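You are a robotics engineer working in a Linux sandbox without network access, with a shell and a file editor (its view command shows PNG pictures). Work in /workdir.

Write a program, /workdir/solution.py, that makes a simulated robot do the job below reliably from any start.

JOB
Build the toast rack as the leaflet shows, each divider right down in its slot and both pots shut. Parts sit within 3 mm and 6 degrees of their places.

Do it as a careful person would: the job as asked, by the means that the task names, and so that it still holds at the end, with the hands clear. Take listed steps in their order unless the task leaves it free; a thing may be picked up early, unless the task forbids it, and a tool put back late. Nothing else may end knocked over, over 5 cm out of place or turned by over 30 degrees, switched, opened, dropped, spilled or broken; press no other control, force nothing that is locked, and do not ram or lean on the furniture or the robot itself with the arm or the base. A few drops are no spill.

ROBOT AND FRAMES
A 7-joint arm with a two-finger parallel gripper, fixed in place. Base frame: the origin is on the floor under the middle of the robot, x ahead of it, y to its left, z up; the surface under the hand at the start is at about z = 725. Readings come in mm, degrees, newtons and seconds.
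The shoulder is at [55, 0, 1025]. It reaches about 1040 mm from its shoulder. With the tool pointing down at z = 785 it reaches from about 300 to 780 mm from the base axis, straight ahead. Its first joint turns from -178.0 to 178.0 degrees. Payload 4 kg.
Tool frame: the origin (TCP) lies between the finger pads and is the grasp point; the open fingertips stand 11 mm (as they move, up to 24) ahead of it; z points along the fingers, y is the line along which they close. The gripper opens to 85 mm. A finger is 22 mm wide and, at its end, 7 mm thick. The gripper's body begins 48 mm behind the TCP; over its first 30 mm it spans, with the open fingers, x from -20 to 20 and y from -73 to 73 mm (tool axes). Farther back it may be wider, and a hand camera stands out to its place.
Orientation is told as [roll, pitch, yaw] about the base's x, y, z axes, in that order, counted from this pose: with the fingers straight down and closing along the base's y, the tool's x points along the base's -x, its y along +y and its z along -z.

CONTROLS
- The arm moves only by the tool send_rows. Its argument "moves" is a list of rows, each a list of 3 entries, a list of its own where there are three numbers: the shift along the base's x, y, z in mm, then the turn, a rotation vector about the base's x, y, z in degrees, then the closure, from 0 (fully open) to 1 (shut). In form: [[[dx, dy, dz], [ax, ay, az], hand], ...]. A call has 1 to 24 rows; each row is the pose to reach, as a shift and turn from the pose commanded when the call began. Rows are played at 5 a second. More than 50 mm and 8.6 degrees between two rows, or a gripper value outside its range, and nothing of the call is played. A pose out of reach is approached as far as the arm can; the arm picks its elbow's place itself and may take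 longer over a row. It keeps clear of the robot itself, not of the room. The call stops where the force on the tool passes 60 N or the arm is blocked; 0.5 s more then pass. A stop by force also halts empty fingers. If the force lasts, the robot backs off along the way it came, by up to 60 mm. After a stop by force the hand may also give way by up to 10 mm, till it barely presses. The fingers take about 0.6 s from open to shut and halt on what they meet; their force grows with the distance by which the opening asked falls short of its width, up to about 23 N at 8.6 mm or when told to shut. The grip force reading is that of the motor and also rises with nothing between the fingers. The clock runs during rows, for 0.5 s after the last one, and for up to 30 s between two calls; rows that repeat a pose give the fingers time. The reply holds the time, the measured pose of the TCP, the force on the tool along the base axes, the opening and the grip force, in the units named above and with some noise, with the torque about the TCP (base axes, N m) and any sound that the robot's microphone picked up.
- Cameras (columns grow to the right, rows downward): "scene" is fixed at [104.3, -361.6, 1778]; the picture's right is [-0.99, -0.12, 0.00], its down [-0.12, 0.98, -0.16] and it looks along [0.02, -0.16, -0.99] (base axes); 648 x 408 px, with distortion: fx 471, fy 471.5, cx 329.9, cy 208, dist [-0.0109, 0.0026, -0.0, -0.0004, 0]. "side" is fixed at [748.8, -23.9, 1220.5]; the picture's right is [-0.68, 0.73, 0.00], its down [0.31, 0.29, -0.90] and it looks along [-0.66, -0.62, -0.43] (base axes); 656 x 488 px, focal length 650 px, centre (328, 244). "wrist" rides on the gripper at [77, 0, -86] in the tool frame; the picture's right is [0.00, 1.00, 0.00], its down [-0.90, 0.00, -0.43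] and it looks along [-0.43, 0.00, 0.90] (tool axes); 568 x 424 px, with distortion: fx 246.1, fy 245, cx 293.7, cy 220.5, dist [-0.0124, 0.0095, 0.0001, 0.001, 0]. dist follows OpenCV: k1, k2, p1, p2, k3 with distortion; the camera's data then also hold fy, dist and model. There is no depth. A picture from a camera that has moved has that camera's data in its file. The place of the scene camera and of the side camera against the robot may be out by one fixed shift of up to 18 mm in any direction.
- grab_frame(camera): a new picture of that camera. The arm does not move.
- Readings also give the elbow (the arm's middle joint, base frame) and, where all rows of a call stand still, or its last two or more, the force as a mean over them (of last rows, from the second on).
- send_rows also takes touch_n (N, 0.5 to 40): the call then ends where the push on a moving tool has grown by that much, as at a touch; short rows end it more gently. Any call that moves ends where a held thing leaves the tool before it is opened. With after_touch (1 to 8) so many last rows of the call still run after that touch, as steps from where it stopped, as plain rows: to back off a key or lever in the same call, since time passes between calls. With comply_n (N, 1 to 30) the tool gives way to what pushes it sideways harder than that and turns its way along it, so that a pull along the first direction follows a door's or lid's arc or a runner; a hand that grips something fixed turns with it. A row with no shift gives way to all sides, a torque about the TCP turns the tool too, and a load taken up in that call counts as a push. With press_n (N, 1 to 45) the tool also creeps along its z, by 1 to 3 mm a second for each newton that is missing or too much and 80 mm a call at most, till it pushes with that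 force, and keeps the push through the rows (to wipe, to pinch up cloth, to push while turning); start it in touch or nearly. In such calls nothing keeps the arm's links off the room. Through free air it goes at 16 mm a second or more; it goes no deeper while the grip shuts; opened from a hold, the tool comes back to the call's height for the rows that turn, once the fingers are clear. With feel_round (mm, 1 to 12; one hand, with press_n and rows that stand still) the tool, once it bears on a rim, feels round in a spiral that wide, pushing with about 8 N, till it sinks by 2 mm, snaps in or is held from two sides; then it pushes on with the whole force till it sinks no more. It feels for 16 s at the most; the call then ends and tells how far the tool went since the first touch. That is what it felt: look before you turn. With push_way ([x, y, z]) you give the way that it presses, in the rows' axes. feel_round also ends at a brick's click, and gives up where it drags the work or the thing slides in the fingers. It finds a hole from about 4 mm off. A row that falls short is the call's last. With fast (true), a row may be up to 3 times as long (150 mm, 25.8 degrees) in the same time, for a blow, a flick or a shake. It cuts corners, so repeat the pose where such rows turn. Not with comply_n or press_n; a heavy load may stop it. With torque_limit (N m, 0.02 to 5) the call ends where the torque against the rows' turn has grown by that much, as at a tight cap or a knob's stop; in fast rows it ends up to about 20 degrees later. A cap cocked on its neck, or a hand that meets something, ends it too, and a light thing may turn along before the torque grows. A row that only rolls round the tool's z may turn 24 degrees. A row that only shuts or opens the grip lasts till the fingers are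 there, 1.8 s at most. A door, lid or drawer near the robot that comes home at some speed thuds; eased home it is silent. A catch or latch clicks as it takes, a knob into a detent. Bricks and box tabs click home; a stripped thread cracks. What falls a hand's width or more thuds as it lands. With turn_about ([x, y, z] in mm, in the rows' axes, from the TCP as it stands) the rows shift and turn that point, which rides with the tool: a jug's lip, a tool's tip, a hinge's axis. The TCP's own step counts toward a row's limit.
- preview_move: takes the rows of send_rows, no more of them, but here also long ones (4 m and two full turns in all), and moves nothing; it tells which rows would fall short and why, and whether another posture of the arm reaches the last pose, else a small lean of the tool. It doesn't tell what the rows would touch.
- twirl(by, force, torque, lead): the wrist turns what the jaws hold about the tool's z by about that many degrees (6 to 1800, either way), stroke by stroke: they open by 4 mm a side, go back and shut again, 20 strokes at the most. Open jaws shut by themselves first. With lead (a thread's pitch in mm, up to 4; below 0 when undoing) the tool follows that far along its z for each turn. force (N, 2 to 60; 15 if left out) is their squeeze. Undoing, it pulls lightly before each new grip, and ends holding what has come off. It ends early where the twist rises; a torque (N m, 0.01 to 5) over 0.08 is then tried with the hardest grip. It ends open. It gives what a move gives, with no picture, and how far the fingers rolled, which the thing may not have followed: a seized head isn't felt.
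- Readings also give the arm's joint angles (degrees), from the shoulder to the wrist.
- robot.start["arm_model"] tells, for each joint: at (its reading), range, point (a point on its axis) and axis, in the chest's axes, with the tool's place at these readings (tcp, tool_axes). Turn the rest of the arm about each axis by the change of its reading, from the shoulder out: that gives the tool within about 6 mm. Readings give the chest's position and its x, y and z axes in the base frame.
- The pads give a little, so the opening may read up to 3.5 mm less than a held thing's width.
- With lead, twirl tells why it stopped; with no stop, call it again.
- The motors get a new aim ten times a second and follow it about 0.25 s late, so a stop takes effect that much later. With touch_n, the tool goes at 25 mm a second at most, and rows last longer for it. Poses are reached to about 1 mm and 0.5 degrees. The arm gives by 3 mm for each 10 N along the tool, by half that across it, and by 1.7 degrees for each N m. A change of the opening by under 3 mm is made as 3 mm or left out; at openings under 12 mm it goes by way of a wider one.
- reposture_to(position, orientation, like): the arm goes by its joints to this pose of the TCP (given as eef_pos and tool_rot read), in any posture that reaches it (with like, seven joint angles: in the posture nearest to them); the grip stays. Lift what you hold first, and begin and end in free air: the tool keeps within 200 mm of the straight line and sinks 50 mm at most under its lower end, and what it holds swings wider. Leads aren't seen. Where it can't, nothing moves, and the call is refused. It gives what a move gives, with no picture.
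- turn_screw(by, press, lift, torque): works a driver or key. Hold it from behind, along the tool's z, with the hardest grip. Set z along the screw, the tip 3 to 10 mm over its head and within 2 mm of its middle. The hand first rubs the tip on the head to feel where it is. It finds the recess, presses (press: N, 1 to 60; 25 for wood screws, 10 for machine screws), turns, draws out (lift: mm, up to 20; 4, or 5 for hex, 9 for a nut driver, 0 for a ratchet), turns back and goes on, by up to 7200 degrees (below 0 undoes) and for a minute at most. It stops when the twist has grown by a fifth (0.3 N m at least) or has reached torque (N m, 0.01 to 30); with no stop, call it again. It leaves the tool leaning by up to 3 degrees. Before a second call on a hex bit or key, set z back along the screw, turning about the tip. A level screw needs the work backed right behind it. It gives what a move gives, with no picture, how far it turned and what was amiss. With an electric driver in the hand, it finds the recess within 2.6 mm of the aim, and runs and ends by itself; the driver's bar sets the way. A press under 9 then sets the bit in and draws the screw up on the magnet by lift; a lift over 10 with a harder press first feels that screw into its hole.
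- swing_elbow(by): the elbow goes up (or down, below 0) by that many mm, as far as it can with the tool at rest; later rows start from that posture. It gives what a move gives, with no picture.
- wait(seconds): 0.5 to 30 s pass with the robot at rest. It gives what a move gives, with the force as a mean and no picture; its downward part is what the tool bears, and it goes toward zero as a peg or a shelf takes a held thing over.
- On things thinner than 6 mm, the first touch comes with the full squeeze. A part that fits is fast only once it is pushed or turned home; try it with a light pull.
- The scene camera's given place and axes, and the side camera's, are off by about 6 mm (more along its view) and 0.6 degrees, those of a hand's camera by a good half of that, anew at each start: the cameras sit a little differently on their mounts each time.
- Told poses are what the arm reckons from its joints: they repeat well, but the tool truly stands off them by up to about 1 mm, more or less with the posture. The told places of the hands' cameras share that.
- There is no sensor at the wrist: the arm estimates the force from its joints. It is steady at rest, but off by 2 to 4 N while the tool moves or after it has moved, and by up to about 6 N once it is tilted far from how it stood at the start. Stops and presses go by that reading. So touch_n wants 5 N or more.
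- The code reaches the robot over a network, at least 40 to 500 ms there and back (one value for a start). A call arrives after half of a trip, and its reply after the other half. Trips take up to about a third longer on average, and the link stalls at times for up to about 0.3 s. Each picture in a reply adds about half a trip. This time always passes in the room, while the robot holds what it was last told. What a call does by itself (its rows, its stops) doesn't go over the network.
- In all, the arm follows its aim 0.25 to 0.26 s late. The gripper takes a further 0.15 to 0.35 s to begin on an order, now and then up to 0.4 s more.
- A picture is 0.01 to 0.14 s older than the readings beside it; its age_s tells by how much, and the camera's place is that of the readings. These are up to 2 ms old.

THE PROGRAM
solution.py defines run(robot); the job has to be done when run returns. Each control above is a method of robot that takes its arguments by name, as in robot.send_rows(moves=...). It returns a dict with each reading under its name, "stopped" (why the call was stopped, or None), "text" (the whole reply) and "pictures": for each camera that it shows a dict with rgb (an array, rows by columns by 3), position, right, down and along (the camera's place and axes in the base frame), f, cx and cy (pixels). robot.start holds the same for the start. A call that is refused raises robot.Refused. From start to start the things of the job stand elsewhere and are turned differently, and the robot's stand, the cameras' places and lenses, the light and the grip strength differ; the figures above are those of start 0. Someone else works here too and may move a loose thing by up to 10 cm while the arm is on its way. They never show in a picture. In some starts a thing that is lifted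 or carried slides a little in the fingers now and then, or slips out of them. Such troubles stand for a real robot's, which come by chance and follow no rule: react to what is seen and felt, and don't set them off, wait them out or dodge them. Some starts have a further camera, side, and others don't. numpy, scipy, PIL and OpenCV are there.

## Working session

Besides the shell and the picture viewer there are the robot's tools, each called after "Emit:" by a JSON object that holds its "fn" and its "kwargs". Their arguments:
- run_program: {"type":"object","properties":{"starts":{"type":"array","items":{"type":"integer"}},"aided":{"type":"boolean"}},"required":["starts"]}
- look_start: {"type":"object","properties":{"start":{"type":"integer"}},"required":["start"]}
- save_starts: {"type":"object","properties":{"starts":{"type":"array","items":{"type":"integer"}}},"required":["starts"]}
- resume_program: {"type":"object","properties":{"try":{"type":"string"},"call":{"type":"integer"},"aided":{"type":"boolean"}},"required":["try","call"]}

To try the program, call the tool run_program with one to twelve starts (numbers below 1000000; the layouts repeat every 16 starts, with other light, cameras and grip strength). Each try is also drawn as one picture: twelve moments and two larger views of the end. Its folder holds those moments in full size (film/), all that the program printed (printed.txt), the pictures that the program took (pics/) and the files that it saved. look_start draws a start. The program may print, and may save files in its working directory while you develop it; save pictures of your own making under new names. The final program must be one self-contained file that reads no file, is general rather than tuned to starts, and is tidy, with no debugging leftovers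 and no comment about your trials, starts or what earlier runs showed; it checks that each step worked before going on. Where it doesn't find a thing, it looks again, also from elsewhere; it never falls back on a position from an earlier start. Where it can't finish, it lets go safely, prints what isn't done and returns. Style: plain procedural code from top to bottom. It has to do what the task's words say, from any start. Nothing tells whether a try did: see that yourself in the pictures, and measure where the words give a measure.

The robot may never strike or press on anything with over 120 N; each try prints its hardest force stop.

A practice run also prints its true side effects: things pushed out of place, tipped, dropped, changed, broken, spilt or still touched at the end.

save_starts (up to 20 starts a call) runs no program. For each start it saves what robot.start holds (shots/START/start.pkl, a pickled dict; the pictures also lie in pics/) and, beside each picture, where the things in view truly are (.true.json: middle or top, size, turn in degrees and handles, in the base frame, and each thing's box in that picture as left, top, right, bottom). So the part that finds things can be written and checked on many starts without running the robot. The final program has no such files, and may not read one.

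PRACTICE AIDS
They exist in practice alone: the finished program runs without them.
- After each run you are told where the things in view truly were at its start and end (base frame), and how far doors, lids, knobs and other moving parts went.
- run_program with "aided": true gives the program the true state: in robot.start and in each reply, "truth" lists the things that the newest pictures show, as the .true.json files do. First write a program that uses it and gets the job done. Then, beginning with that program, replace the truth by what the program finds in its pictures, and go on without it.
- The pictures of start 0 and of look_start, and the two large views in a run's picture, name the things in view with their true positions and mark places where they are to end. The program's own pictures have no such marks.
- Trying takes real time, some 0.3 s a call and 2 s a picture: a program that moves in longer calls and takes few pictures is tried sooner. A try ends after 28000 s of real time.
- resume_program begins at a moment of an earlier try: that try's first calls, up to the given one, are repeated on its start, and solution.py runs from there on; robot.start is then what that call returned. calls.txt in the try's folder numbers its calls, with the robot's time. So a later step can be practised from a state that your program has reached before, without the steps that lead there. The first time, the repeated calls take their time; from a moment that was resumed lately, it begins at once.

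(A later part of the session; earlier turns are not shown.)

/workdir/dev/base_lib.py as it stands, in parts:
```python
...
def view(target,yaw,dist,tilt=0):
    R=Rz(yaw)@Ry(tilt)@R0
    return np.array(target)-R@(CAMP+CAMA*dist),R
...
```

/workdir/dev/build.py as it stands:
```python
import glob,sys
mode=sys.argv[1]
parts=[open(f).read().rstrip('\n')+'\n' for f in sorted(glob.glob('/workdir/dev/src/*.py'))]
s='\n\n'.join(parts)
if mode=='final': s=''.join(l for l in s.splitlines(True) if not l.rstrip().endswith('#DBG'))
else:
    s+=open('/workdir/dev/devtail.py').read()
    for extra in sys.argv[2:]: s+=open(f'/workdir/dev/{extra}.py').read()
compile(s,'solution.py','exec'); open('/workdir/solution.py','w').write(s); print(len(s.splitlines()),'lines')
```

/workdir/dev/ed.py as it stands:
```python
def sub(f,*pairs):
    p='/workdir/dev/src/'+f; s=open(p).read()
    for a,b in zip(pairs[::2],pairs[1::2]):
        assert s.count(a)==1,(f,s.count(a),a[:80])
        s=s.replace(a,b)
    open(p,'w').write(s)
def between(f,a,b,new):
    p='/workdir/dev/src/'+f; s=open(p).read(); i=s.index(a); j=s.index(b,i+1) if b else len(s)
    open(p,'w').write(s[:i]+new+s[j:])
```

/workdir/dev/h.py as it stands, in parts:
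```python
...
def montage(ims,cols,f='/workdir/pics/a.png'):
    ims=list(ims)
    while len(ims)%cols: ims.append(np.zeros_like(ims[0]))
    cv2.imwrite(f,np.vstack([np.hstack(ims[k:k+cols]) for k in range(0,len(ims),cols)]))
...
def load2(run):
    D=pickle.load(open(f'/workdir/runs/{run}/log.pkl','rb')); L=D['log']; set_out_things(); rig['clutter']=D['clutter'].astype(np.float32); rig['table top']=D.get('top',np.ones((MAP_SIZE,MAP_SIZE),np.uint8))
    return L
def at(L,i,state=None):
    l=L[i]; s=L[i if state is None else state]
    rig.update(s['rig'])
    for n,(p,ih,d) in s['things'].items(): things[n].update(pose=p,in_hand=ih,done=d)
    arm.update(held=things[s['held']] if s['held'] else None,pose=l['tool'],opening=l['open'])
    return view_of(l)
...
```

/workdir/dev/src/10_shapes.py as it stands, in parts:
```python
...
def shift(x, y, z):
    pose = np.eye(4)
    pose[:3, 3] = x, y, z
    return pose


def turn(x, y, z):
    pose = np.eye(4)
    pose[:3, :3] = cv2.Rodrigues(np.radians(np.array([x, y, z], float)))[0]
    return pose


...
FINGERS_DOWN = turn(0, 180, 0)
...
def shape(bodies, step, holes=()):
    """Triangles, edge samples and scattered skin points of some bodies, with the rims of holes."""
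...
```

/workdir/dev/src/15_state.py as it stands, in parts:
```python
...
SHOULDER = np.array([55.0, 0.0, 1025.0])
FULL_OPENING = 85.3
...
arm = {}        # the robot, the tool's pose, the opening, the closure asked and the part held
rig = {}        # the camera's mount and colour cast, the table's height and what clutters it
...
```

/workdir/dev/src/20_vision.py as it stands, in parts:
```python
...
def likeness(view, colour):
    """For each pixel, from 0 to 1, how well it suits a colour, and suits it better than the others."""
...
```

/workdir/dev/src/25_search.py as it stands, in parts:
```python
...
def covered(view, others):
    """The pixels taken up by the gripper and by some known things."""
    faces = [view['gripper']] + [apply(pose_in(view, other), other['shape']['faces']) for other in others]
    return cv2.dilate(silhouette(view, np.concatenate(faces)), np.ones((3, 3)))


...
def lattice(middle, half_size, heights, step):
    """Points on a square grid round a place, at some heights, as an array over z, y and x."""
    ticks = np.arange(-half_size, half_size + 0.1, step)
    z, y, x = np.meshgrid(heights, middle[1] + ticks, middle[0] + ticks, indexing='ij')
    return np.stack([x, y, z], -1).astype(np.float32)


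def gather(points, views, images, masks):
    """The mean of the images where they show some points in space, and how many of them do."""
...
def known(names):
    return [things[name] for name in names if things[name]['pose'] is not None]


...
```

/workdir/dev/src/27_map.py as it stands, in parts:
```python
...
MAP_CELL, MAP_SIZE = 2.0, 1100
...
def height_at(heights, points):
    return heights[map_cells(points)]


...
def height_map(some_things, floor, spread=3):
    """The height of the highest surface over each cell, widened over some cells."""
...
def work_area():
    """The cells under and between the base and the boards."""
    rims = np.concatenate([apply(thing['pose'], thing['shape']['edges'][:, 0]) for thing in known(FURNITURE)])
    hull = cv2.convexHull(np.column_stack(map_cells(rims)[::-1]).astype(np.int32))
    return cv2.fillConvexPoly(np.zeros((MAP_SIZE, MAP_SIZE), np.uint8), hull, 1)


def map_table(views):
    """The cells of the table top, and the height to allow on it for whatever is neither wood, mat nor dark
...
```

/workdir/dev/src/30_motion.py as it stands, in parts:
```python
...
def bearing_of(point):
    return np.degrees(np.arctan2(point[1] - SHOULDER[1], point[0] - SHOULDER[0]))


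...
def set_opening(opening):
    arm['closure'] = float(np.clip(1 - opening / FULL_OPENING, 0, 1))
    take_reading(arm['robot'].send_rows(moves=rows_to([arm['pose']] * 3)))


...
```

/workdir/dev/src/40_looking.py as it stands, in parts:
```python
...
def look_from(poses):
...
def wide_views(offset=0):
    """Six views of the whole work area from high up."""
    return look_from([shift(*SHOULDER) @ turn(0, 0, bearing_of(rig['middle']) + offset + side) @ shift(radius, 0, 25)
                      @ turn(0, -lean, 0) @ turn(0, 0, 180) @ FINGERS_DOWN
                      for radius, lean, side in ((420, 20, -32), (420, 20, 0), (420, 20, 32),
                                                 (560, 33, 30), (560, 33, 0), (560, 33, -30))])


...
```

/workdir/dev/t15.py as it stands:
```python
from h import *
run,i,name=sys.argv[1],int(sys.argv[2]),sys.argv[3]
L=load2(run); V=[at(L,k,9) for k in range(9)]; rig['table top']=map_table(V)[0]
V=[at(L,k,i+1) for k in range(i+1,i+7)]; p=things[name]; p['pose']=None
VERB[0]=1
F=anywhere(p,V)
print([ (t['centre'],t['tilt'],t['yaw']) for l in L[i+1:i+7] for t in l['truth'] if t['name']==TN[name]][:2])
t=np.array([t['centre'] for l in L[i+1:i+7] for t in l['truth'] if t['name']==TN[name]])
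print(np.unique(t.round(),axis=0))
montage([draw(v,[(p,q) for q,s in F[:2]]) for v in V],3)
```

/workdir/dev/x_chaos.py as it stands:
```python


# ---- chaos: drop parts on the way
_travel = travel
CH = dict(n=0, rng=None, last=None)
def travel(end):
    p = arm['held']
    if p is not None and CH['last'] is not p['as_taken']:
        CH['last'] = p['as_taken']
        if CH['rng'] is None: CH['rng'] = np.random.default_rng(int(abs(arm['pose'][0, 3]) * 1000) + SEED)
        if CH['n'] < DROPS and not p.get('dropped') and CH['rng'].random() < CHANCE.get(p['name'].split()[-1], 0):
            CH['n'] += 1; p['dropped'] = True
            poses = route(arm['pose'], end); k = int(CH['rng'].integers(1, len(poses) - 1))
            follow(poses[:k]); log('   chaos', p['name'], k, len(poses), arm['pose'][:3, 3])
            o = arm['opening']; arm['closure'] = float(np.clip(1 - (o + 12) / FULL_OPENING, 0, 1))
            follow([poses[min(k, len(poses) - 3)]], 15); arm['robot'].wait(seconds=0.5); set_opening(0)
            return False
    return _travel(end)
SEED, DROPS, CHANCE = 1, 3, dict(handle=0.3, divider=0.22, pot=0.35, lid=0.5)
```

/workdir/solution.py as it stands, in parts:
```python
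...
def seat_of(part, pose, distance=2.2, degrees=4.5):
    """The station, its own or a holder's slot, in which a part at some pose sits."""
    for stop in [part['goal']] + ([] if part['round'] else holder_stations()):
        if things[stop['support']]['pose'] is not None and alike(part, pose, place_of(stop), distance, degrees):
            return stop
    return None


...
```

View /workdir/pics/a.png

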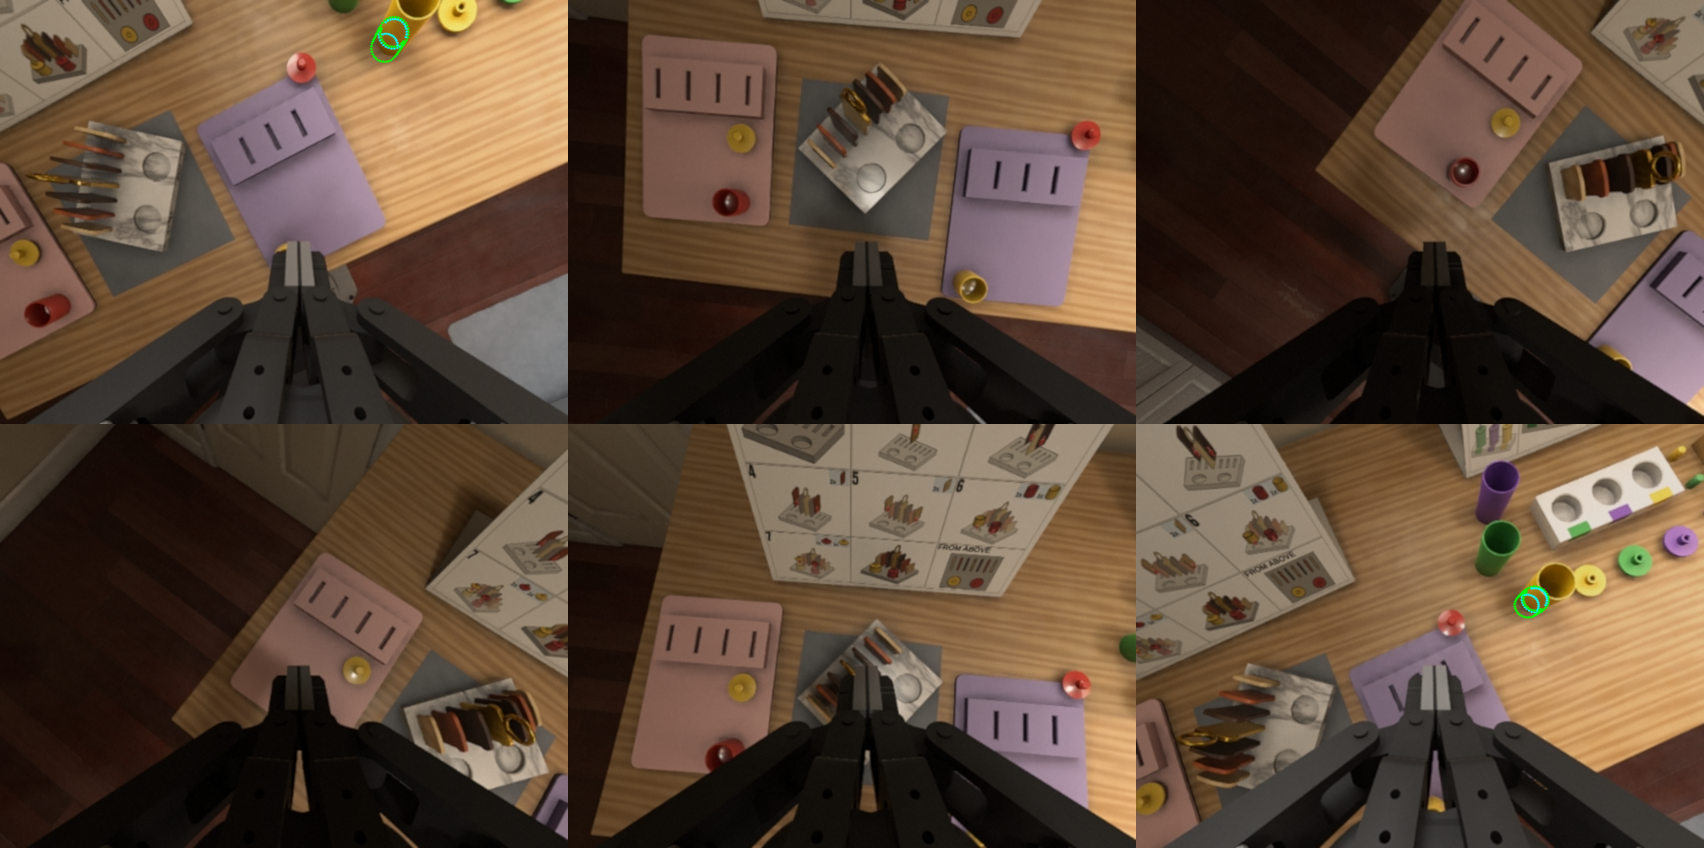

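```bash
sed -n 178,215p /workdir/runs/014_start10/dbg.txt | cut -c1-200
```

```text
[70]    grasps yellow pot False 214 [0. 0. 0. 0.]
[70]    grasp 0.0 6 [  0.3   0.1 177.2] 66
[71]    confirm yellow pot [ 0.3  0.2 -0.4] [-0.1  0.2  0. ] 0.78 <[-0.2  0.1  0.4] t0:0>
[71]    gripped 46.0 46 [-0.5  0.   0.3]
[71]    place 0.0 base [-45.  -42.2  11. ] [0. 0. 1.] [  0.1   0.  226.7]
[71]    chaos yellow pot 3 16 [ -93.3 -324.8  819.4]
[72]    abandon yellow pot 0.0
[72] -- yellow pot False
[78]    confirm base [ 1.3  0.2 -0.1] [-0.  -0.   0.1] 0.76 <[-0.7 -0.8 -0.2] t0:0>
[78]    confirm pink board [ 0.2  0.1 -0.1] [-0. -0.  0.] 0.82 
[78]    confirm purple board [ 1.1  0.5 -0.1] [-0. -0.  0.] 0.77 <[-1.5 -0.9 -0. ] t0:0>
[78]    search yellow pot [ -92.5 -343.8  748.8] [ -87.7 -327.7  753.4] [-0.5 -0.  -0.9] 0.45786750180349256
[78]    search yellow pot [-365.5 -574.8  783.8] [-386.2 -579.2  742.8] [-0. -0.  1.] 0.24216150597025074
[81]    inspect yellow pot [ -86.8 -330.   751.2] [ 0. -0.  1.] 0.77 <[ 0.2 -0.   0.2] t0:0>
[81]    grasps yellow pot False 213 [0. 0. 0. 0.]
[81]    grasp 0.0 6 [  0.    0.  185.8] 66
[82]    confirm yellow pot [ 0.4 -0.1  0.2] [0.1 0.1 0. ] 0.76 <[0.1 0.4 0.4] t0:0>
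[82]    gripped 46.0 46 [ 0.   0.  -0.5]
[82]    place 0.0 base [-45.  -42.2  11. ] [0. 0. 1.] [  0.1   0.  226.9]
[83]    grip 0.42 0.45 106 105 [-0.1  0.1 -0.1] [-0.1 -0.   0. ] | [-2.7  0.   3.4] [ 0.5 -2.4 -0.1] <[0.3 0.1 0.7] t0:0> <[-2.1  2.2 -2.8] t3:0>
[83]    confirm base [-0.1 -0.5  0.1] [-0.  -0.   0.1] 0.7 <[-1.1 -0.4 -0.1] t0:0>
[84]    grip 0.5 0.51 115 116 [-0.2  0.2 -0.1] [-0.1  0.3  0. ] | [-3.3  0.2  3.7] [-0.3 -4.  -0. ] <[0.2 0.  1.2] t0:0> <[-3.3  2.7 -2.6] t4:0>
[84]    confirm base [ 0.1 -0.1 -0. ] [-0.  0. -0.] 0.51 <[-1.2 -0.3 -0.1] t0:0>
[84]    halt 890.2 stopped in row 11: the force on the tool changed by as much  [ 0.1  0.3 10.9] [0.0, 0.3, -0.3] 
[84]    lowered 0.9 [0.1 0.3] 45.5
[85]    home 0.76 25 19 <[-0.4 -0.3  0.1] t0:0> <[ 0.8  1.2 -2.2] t5:0>
[85] -- red pot False
[88]    inspect red pot [ 324.  -424.5  750.8] [-0.  0.  1.] 0.66 <[-0.  -0.5 -0.2] t2:0>
[88]    grasps red pot False 217 [0. 0. 0. 0.]
[88]    grasp 0.0 6 [ -1.6  -0.  179. ] 66
[89]    confirm red pot [-0.1 -0.1 -0.3] [-0.2 -0.1  0. ] 0.66 <[-0.1 -0.3 -0.5] t2:0>
[89]    gripped 46.0 46 [ 0.6  0.  -0.8]
[89]    place 0.0 base [ 45.  -42.2  11. ] [0. 0. 1.] [  0.1   0.  218.4]
[90]    grip 0.56 0.6 114 117 [-0.1  0.1  0.1] [-0.1 -1.   0. ] | [-0.5  0.2  0.7] [-0.6 -1.8 -0. ] <[-0.6 -0.4  0.2] t1:2> <[-1.1  0.1 -0.4] t2:2>
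[90]    confirm base [0.  0.1 0.1] [-0.  -0.  -0.2] 0.62 <[-1.2 -0.4  0. ] t0:0>
[91]    grip 0.59 0.62 120 120 [-0.1  0.1  0.1] [-0.1 -0.9  0. ] | [-0.4  0.1  0.5] [ 0.4 -1.3  0. ] <[-0.2  0.2  0.2] t0:1> <[-0.4  0.6 -0.3] t1:1>
[91]    confirm base [-0.3  0.3 -0. ] [-0.  0. -0.] 0.54 <[-0.7 -0.3 -0. ] t0:0>
[91]    halt 963.1 stopped in row 11: the force on the tool changed by as much  [-0.8 -0.1 10. ] [1.1, 1.7, -0.1] 
```

```bash
cd /workdir/dev && export OMP_NUM_THREADS=1 OPENBLAS_NUM_THREADS=1 && python - <<'E'
from ed import *
between('40_looking.py','def wide_views','def close_views','''def wide_views(offset=0):
    """Six views of the whole work area from high up; with an offset, from other places and more steeply."""
    if not arm['held']:
        set_opening(FULL_OPENING)
    return look_from([shift(*SHOULDER) @ turn(0, 0, bearing_of(rig['middle']) + offset + side)
                      @ shift(radius - 2 * abs(offset), 0, 25) @ turn(0, abs(offset) / 2 - lean, 0)
                      @ turn(0, 0, 180) @ FINGERS_DOWN
                      for radius, lean, side in ((420, 20, -32), (420, 20, 0), (420, 20, 32),
                                                 (560, 33, 30), (560, 33, 0), (560, 33, -30))])


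''')
E
python t15.py 014_start9 20 "right tall divider"; sed -n 64,90p /workdir/runs/014_start9/dbg.txt | cut -c1-170
```

```text
   search right tall divider [ 425.39 -523.91  775.8 ] [ 447.23 -512.83  743.6 ] [ 0.06  1.   -0.07] 0.4437731974836839
   search right tall divider [ 425.39 -467.91  775.8 ] [ 455.31 -498.52  728.61] [0.01 0.99 0.1 ] 0.4207157228197117
   search right tall divider [ 425.39 -404.91  775.8 ] [ 472.13 -446.45  726.45] [1.   0.01 0.  ] 0.45042017792781375
   search right tall divider [ 390.39 -572.91  782.8 ] [ 456.2  -598.79  726.8 ] [-0.63  0.78 -0.  ] 0.2647898769394786
[([27.0, -494.0, 777.0], 0, 164.0), ([147.0, -501.0, 763.0], 65, 89.0)]
[[  27. -494.  777.]
 [ 147. -501.  763.]]
[19]    place 0.1 base [25.  36.5  8.5] [0. 0. 1.] [ 0.   0.1 82.8]
[19]    chaos right tall divider 14 31 [ 105.3 -499.5  863.3]
[20]    abandon right tall divider 0.0
[20] -- right tall divider False
[26]    confirm base [-0.7  0.6 -0.2] [-0.   0.  -0.1] 0.83 <[ 0.4 -1.4 -1.4] t0:0>
[26]    confirm pink board [-0.1  0.6 -0.6] [-0. -0. -0.] 0.83 
[26]    confirm purple board [ 1.   1.  -0.1] [ 0.  0. -0.] 0.78 <[-1.3 -1.  -1.1] t0:0>
[26]    search right tall divider [ 362.4 -264.9  775.8] [ 374.6 -254.4  741.3] [-1.  -0.   0.2] 0.4192559098773394
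[26]    search right tall divider [ 425.4 -523.9  775.8] [ 398.5 -580.9  832.9] [ 0.1  0.9 -0.5] 0.0
[26]    search right tall divider [ 425.4 -467.9  775.8] [ 455.8 -426.   726.1] [ 0.  -1.   0.1] 0.46803299668428866
[26]    search right tall divider [ 425.4 -397.9  775.8] [ 504.2 -449.3  727.8] [-0.6 -0.8 -0. ] 0.3023008378656278
[29]    inspect right tall divider [ 375.9 -256.9  751.9] [-0.9 -0.   0.3] 0.37 <[228.9 244.1 -11.1] t70:65>
[32]    inspect right tall divider [ 456.  -427.3  724. ] [ 0.  1. -0.] 0.44 <[309.   73.7 -39. ] t90:65>
[35]    inspect right tall divider [ 502.5 -447.5  737.3] [-0.5 -0.9 -0.1] 0.27 <[355.5  53.5 -25.7] t94:65>
[38]    inspect right tall divider [ 302.4 -516.5  777.5] [-0.  0.  1.] 0.3 <[155.4 -15.5  14.5] t0:65>
[44]    confirm base [ 0.2 -0.3 -0.1] [-0. -0.  0.] 0.82 <[ 0.3 -1.1 -1.5] t0:0>
[44]    confirm pink board [-0.2 -0.1 -0.1] [ 0. -0. -0.] 0.84 
[44]    confirm purple board [-0.2 -0.1 -0.3] [ 0. -0.  0.] 0.8 <[-1.1 -1.  -1.4] t0:0>
[44]    search right tall divider [ 411.4 -446.9  782.8] [ 450.  -403.   735.4] [-0.  -1.   0.1] 0.49181370426471765
[44]    search right tall divider [ 411.4 -502.9  782.8] [ 458.3 -485.   724.2] [-0.   1.   0.2] 0.4617420076454195
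[44]    search right tall divider [ 411.4 -362.9  782.8] [ 417.  -438.3  746.3] [-0.1 -1.   0.1] 0.6041778000942237
[44]    search right tall divider [ 369.4 -278.9  782.8] [ 390.2 -250.2  746. ] [-1.  -0.2 -0.1] 0.4788750485247321
[47]    inspect right tall divider [ 414.  -439.5  743. ] [ 0.  1. -0.] 0.34 <[267.   61.5 -20. ] t91:65>
[50]    inspect right tall divider [ 393.9 -248.5  737.4] [-1.  -0.2 -0.1] 0.0 <[246.9 252.5 -25.6] t94:65>
[53]    inspect right tall divider [ 453.4 -399.9  734.3] [ 0.  -1.   0.1] 0.29 <[306.4 101.1 -28.7] t84:65>
[56]    inspect right tall divider [ 454.6 -483.9  730.7] [0.  1.  0.2] 0.4 <[307.6  17.1 -32.3] t81:65>
[59]    inspect right tall divider [-276.8 -550.3  780.9] [-0. -0.  1.] 0.42 <[-303.8  -56.3    3.9] t1:0>
```

View /workdir/pics/a.png

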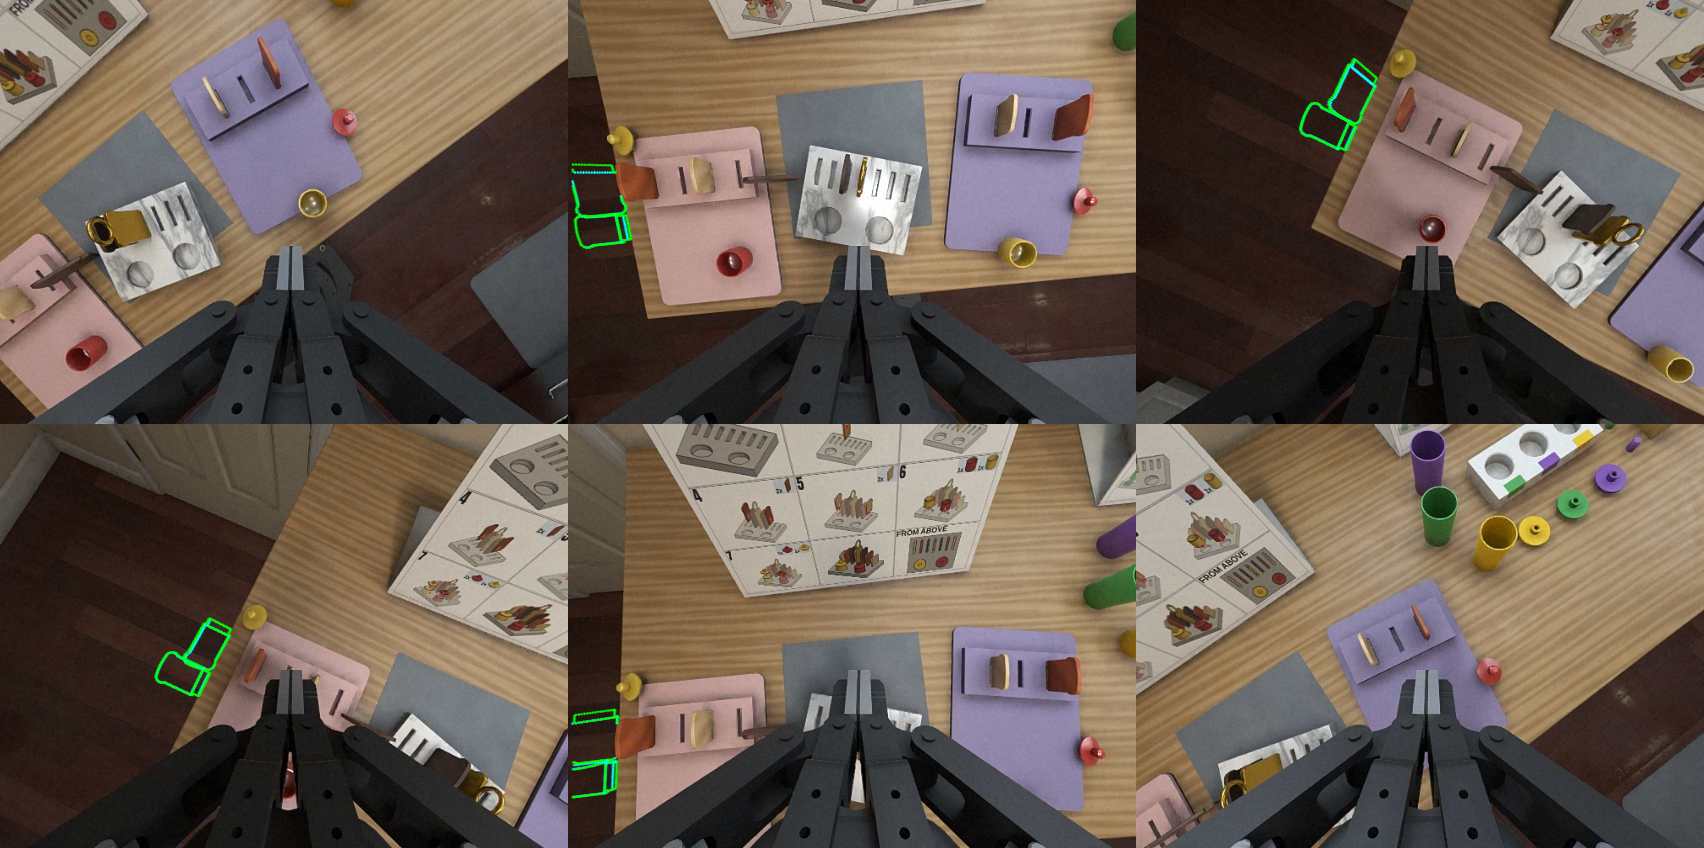

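```bash
cd /workdir/dev && export OMP_NUM_THREADS=1 OPENBLAS_NUM_THREADS=1 && cat > t16.py <<'E'
from h import *
ims=[]
for run in sys.argv[1:]:
    L=load2(run); V=[at(L,k,9) for k in range(9)]; top,cl=map_table(V); rig['table top']=top
    pts=lattice((0,0),1100,[rig['table']],6)[0]
    im=np.dstack([gather(pts,V,[v['rgb'][...,k] for v in V],[covered(v,[]) for v in V])[0] for k in (2,1,0)]).astype(np.uint8)
    t=cv2.resize(top,im.shape[:2]); c=cv2.resize((cl>0).astype(np.uint8),im.shape[:2])
    im=np.ascontiguousarray(im)
    cv2.drawContours(im,cv2.findContours(t,cv2.RETR_LIST,cv2.CHAIN_APPROX_NONE)[0],-1,(0,255,0),1)
    cv2.drawContours(im,cv2.findContours(c,cv2.RETR_LIST,cv2.CHAIN_APPROX_NONE)[0],-1,(0,0,255),1)
    ims.append(im)
montage(ims,4)
E
python t16.py 014_start0 014_start3 014_start6 014_start7 014_start8 014_start9 014_start10 014_start13 013_start1 013_start2 013_start4 013_start5
```

```text
(no output)
```

View /workdir/pics/a.png

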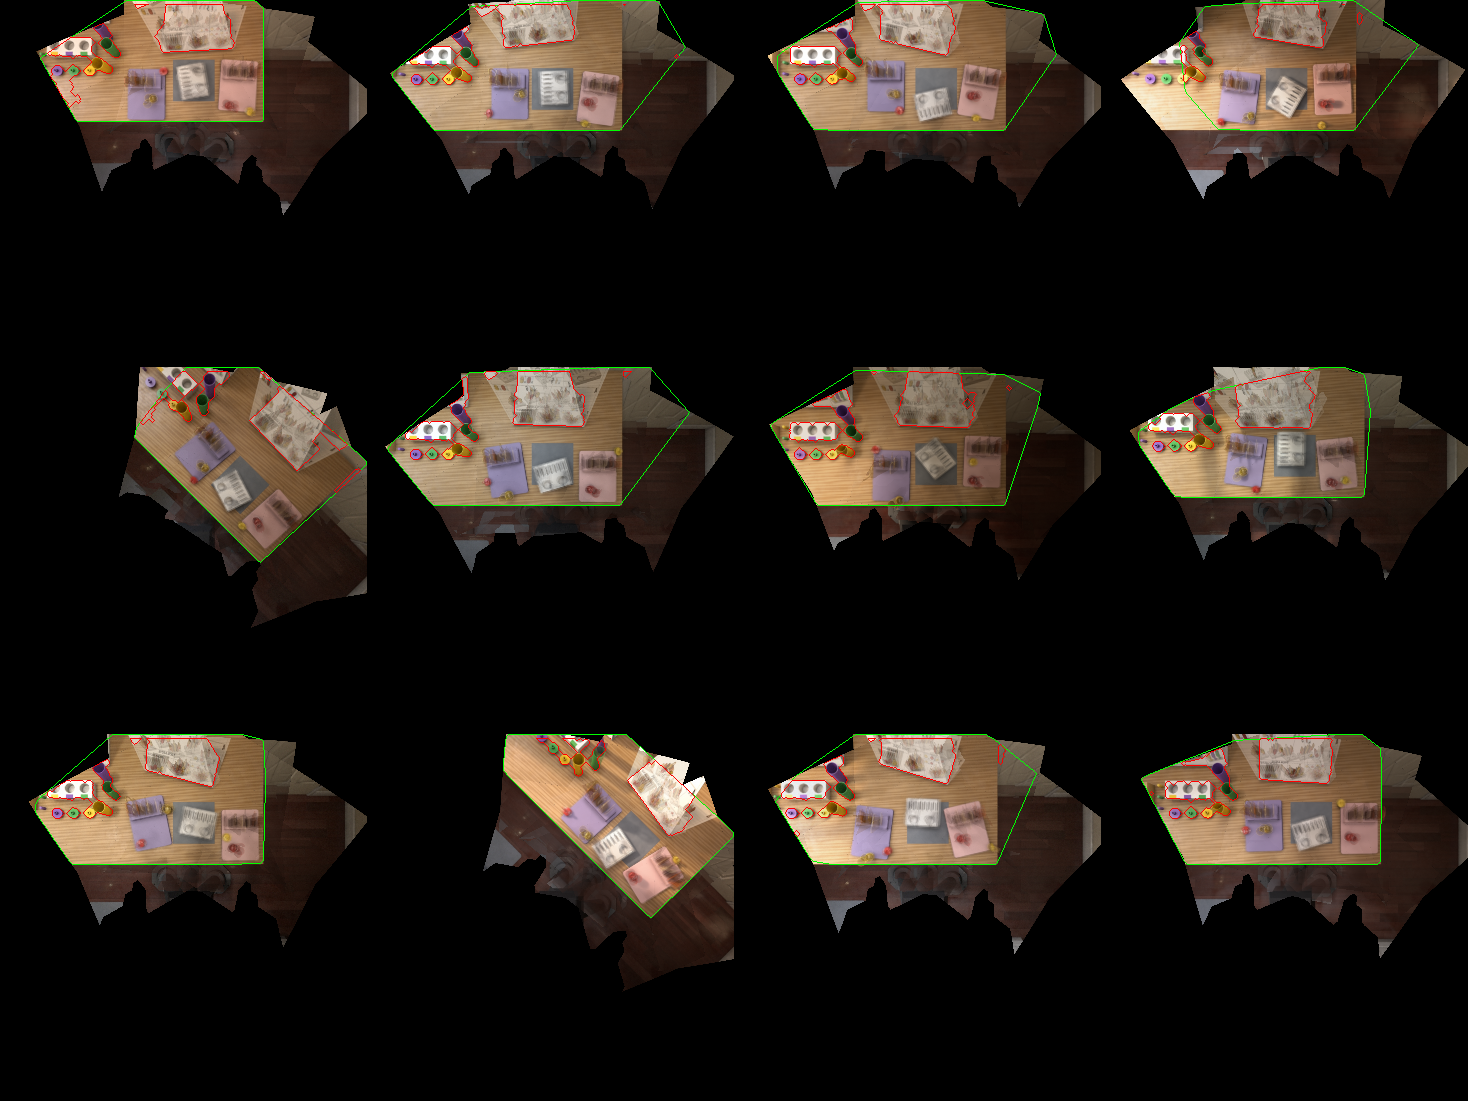

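```bash
cd /workdir/dev && export OMP_NUM_THREADS=1 OPENBLAS_NUM_THREADS=1 && python - <<'E'
from ed import *
between('27_map.py','def map_table',None,'''def map_table(views):
    """The cells that aren't dark floor, and the height to allow on the table for whatever is neither wood
    nor mat. Such things are taken to be as high as a beaker, and large ones to rise like the leaning leaflet."""
    cell = 3 * MAP_CELL
    points = lattice((0, 0), MAP_CELL * MAP_SIZE / 2, [rig['table']], cell)[0]
    masks = [covered(view, known(things)) for view in views]
    wood, count = gather(points, views, [likeness(view, 'table') for view in views], masks)
    mat = gather(points, views, [likeness(view, 'mat') for view in views], masks)[0]
    bright = gather(points, views, [view['rgb'].mean(2) for view in views], masks)[0]
    ours = height_at(height_map(known(things), work_area(), 15), points) > 0
    patches = ndimage.label(ndimage.binary_opening(wood > 0.5, iterations=2) | ours)[0]
    top = np.isin(patches, patches[ours]) & (patches > 0) & ~ours
    extent = cv2.fillConvexPoly(np.zeros(top.shape, np.uint8), cv2.convexHull(np.argwhere(top)[:, ::-1]), 1) > 0
    foreign, dark = ~ours & (wood + mat < 0.4), 0.45 * np.median(bright[top])
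    floor = ndimage.binary_opening(foreign & (bright < dark), iterations=5)
    blots, number = ndimage.label(ndimage.binary_opening(extent & foreign & (count > 0), iterations=2))
    taken = (blots > 0) & (ndimage.mean(bright, blots, range(number + 1)) > dark)[blots]
    taken = ndimage.binary_closing(taken, iterations=4) & ~ours
    depth = ndimage.distance_transform_edt(taken | ~extent) * cell
    heights = (taken * np.clip(1.75 * depth, 95, 280)).astype(np.float32)
    return [cv2.resize(chart, (MAP_SIZE, MAP_SIZE), interpolation=cv2.INTER_NEAREST)
            for chart in ((~floor).astype(np.uint8), heights)]
''')
E
python t15.py 014_start9 20 "right tall divider" | cut -c1-150 & sleep 45; wait; python t16.py 014_start0 014_start3 014_start6 014_start7 014_start8 014_start9 014_start10 014_start13 013_start1 013_start2 013_start4 013_start5
```

```text
   search right tall divider [ 159.39 -502.91  747.8 ] [ 146.86 -502.29  761.33] [ 0.9  -0.01  0.44] 0.8413172639885256
   search right tall divider [-267.61 -264.91  761.8 ] [-259.9  -286.98  807.47] [-0.15  0.2  -0.97] 0.0
   search right tall divider [ 376.39 -509.91  754.8 ] [ 426.09 -613.    745.01] [0.01 1.   0.01] 0.5114911495006442
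   search right tall divider [ 278.39 -271.91  733.8 ] [ 341.07 -279.75  756.73] [-0.44 -0.28  0.85] 0.6536148749133234
[([27.0, -494.0, 777.0], 0, 164.0), ([147.0, -501.0, 763.0], 65, 89.0)]
[[  27. -494.  777.]
 [ 147. -501.  763.]]
```

View /workdir/pics/a.png

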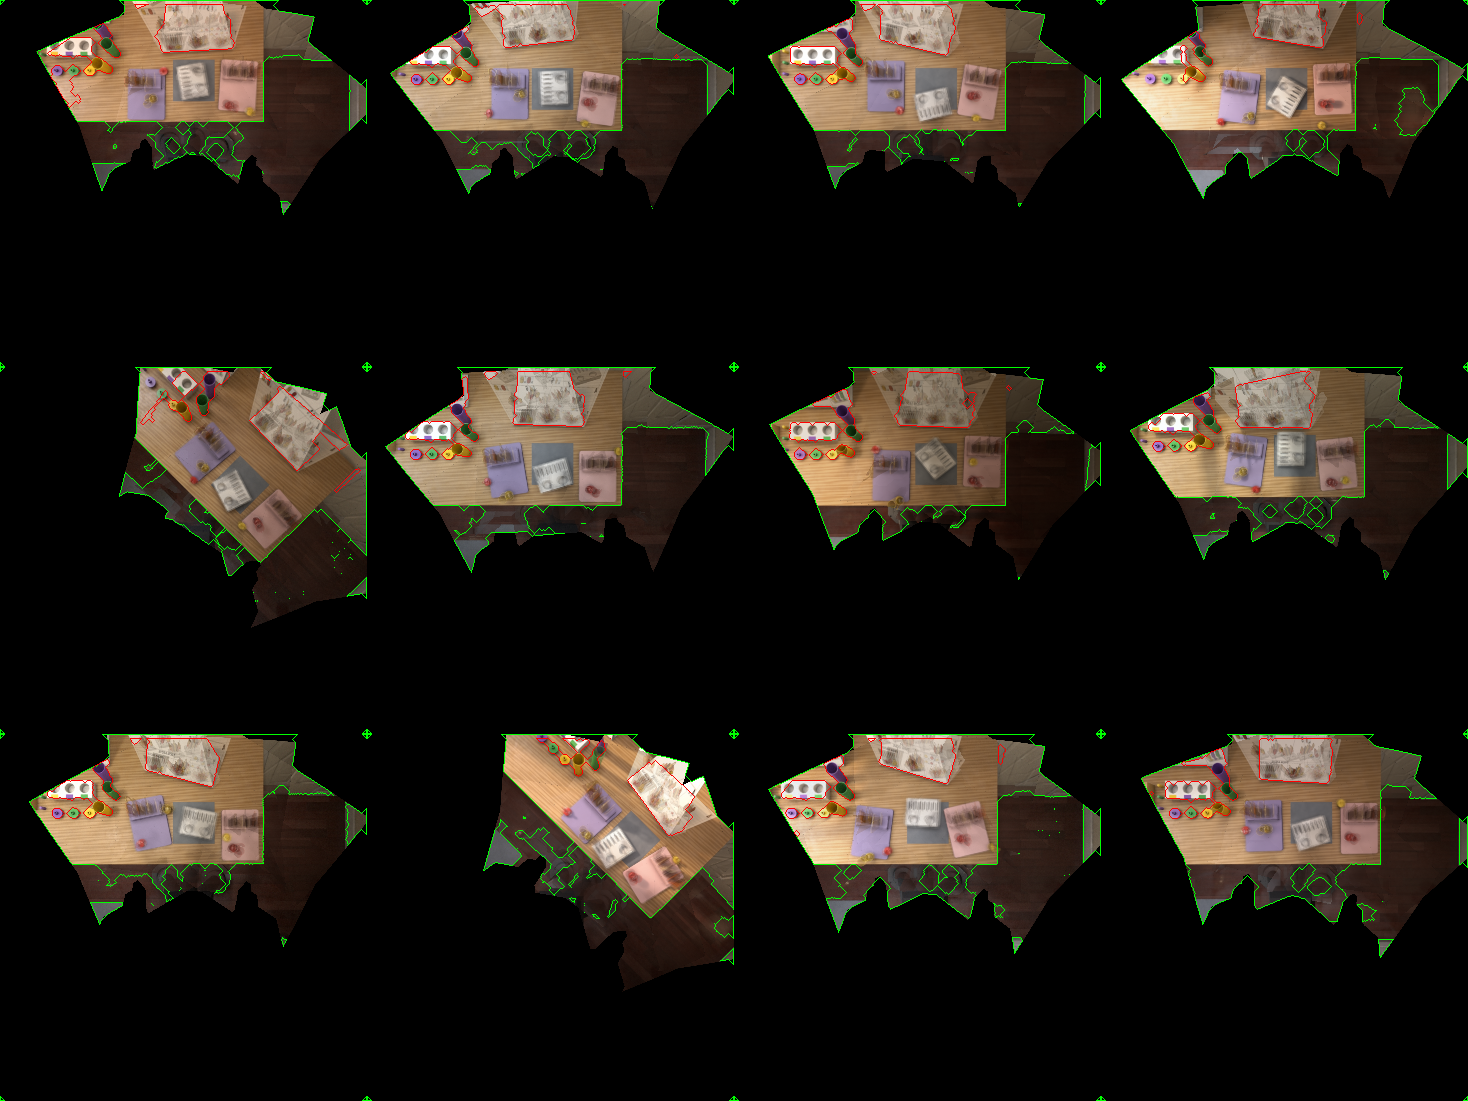

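```bash
cd /workdir/dev && export OMP_NUM_THREADS=1 OPENBLAS_NUM_THREADS=1 && python - <<'E'
from ed import *
sub('27_map.py','''    foreign, dark = ~ours & (wood + mat < 0.4), 0.45 * np.median(bright[top])
    floor = ndimage.binary_opening(foreign & (bright < dark), iterations=5)
    blots, number = ndimage.label(ndimage.binary_opening(extent & foreign & (count > 0), iterations=2))
    taken = (blots > 0) & (ndimage.mean(bright, blots, range(number + 1)) > dark)[blots]
''','''    bright /= np.median(bright[top])
    floor = ndimage.binary_opening(~ours & (bright < np.where(extent, 0.45, 0.8)), iterations=5)
    blots, number = ndimage.label(ndimage.binary_opening(extent & ~ours & (count > 0) & (wood + mat < 0.4), iterations=2))
    taken = (blots > 0) & (ndimage.mean(bright, blots, range(number + 1)) > 0.45)[blots]
''')
E
python t16.py 014_start0 014_start3 014_start6 014_start7 014_start8 014_start9 014_start10 014_start13 013_start1 013_start2 013_start4 013_start5
```

```text
(no output)
```

View /workdir/pics/a.png

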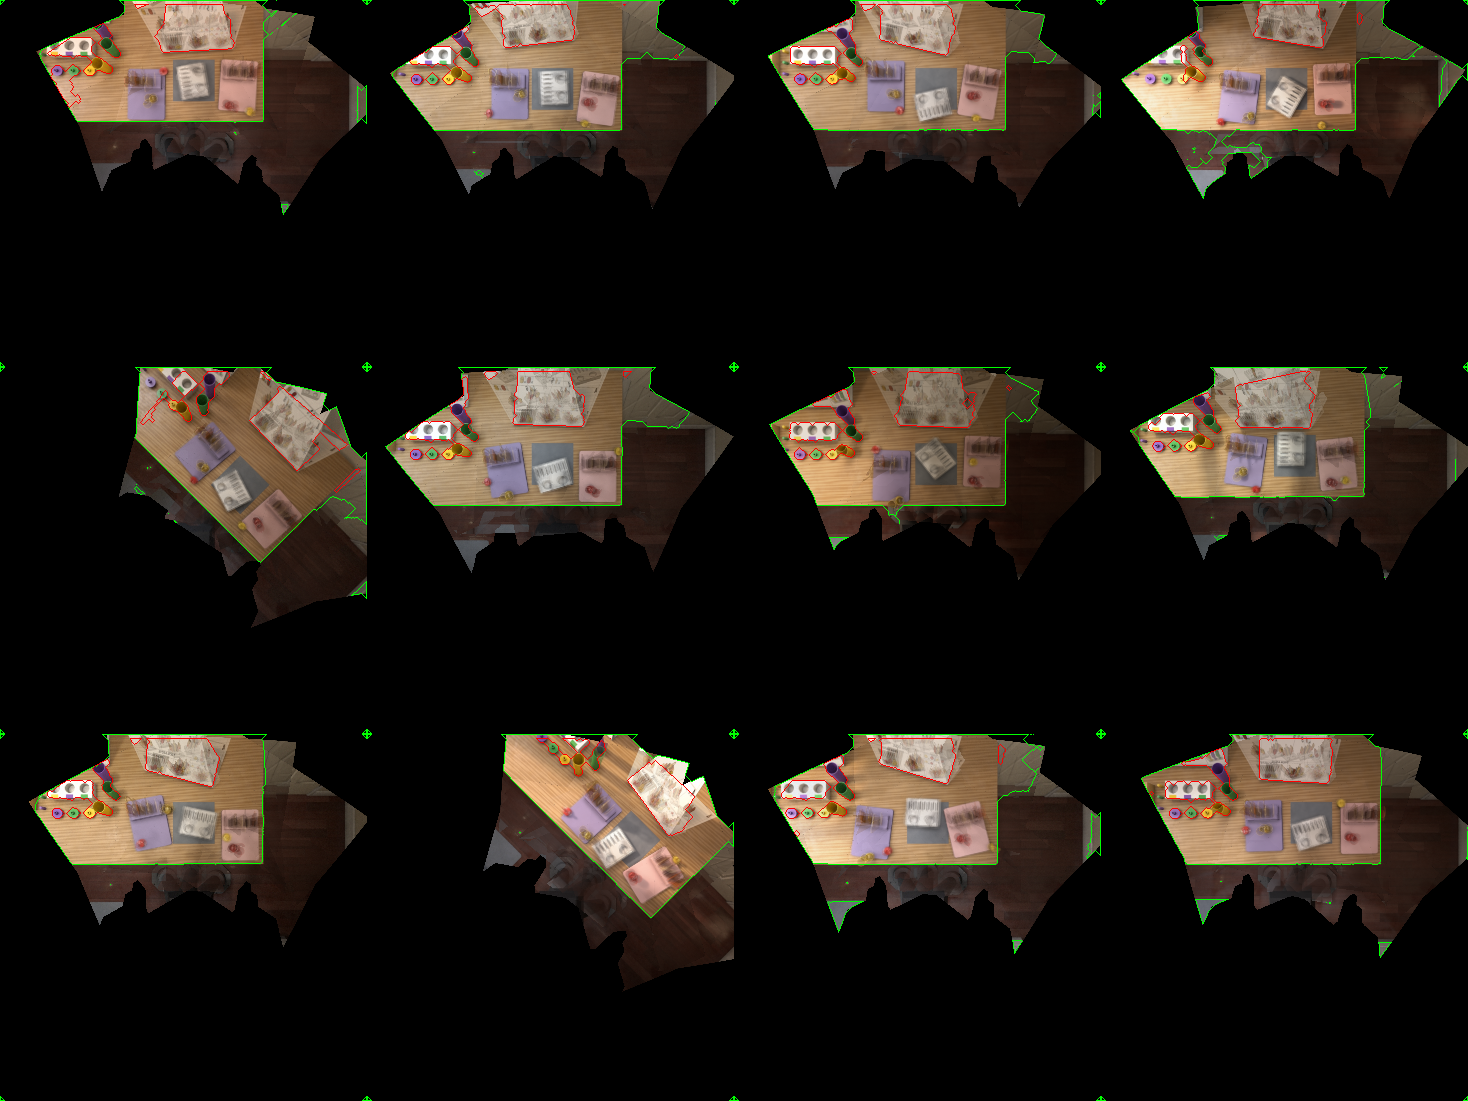

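```bash
cd /workdir/dev && cp x_chaos.py x_drag.py && cat >> x_drag.py <<'E'
SEED, DROPS, CHANCE = 2, 2, dict(handle=0.3, divider=0.35, pot=0.35, lid=0.5)
_choose_grasp = choose_grasp
def choose_grasp(part, maps):
    if part.get('dropped') and not part['drags'] and not part.get('forced') and not seat_of(part, part['pose']):
        part['forced'] = True
        return None
    return _choose_grasp(part, maps)
E
python build.py dev x_drag && python -c "import ast;ast.parse(open('/workdir/solution.py').read())"
```

```text
1597 lines
```

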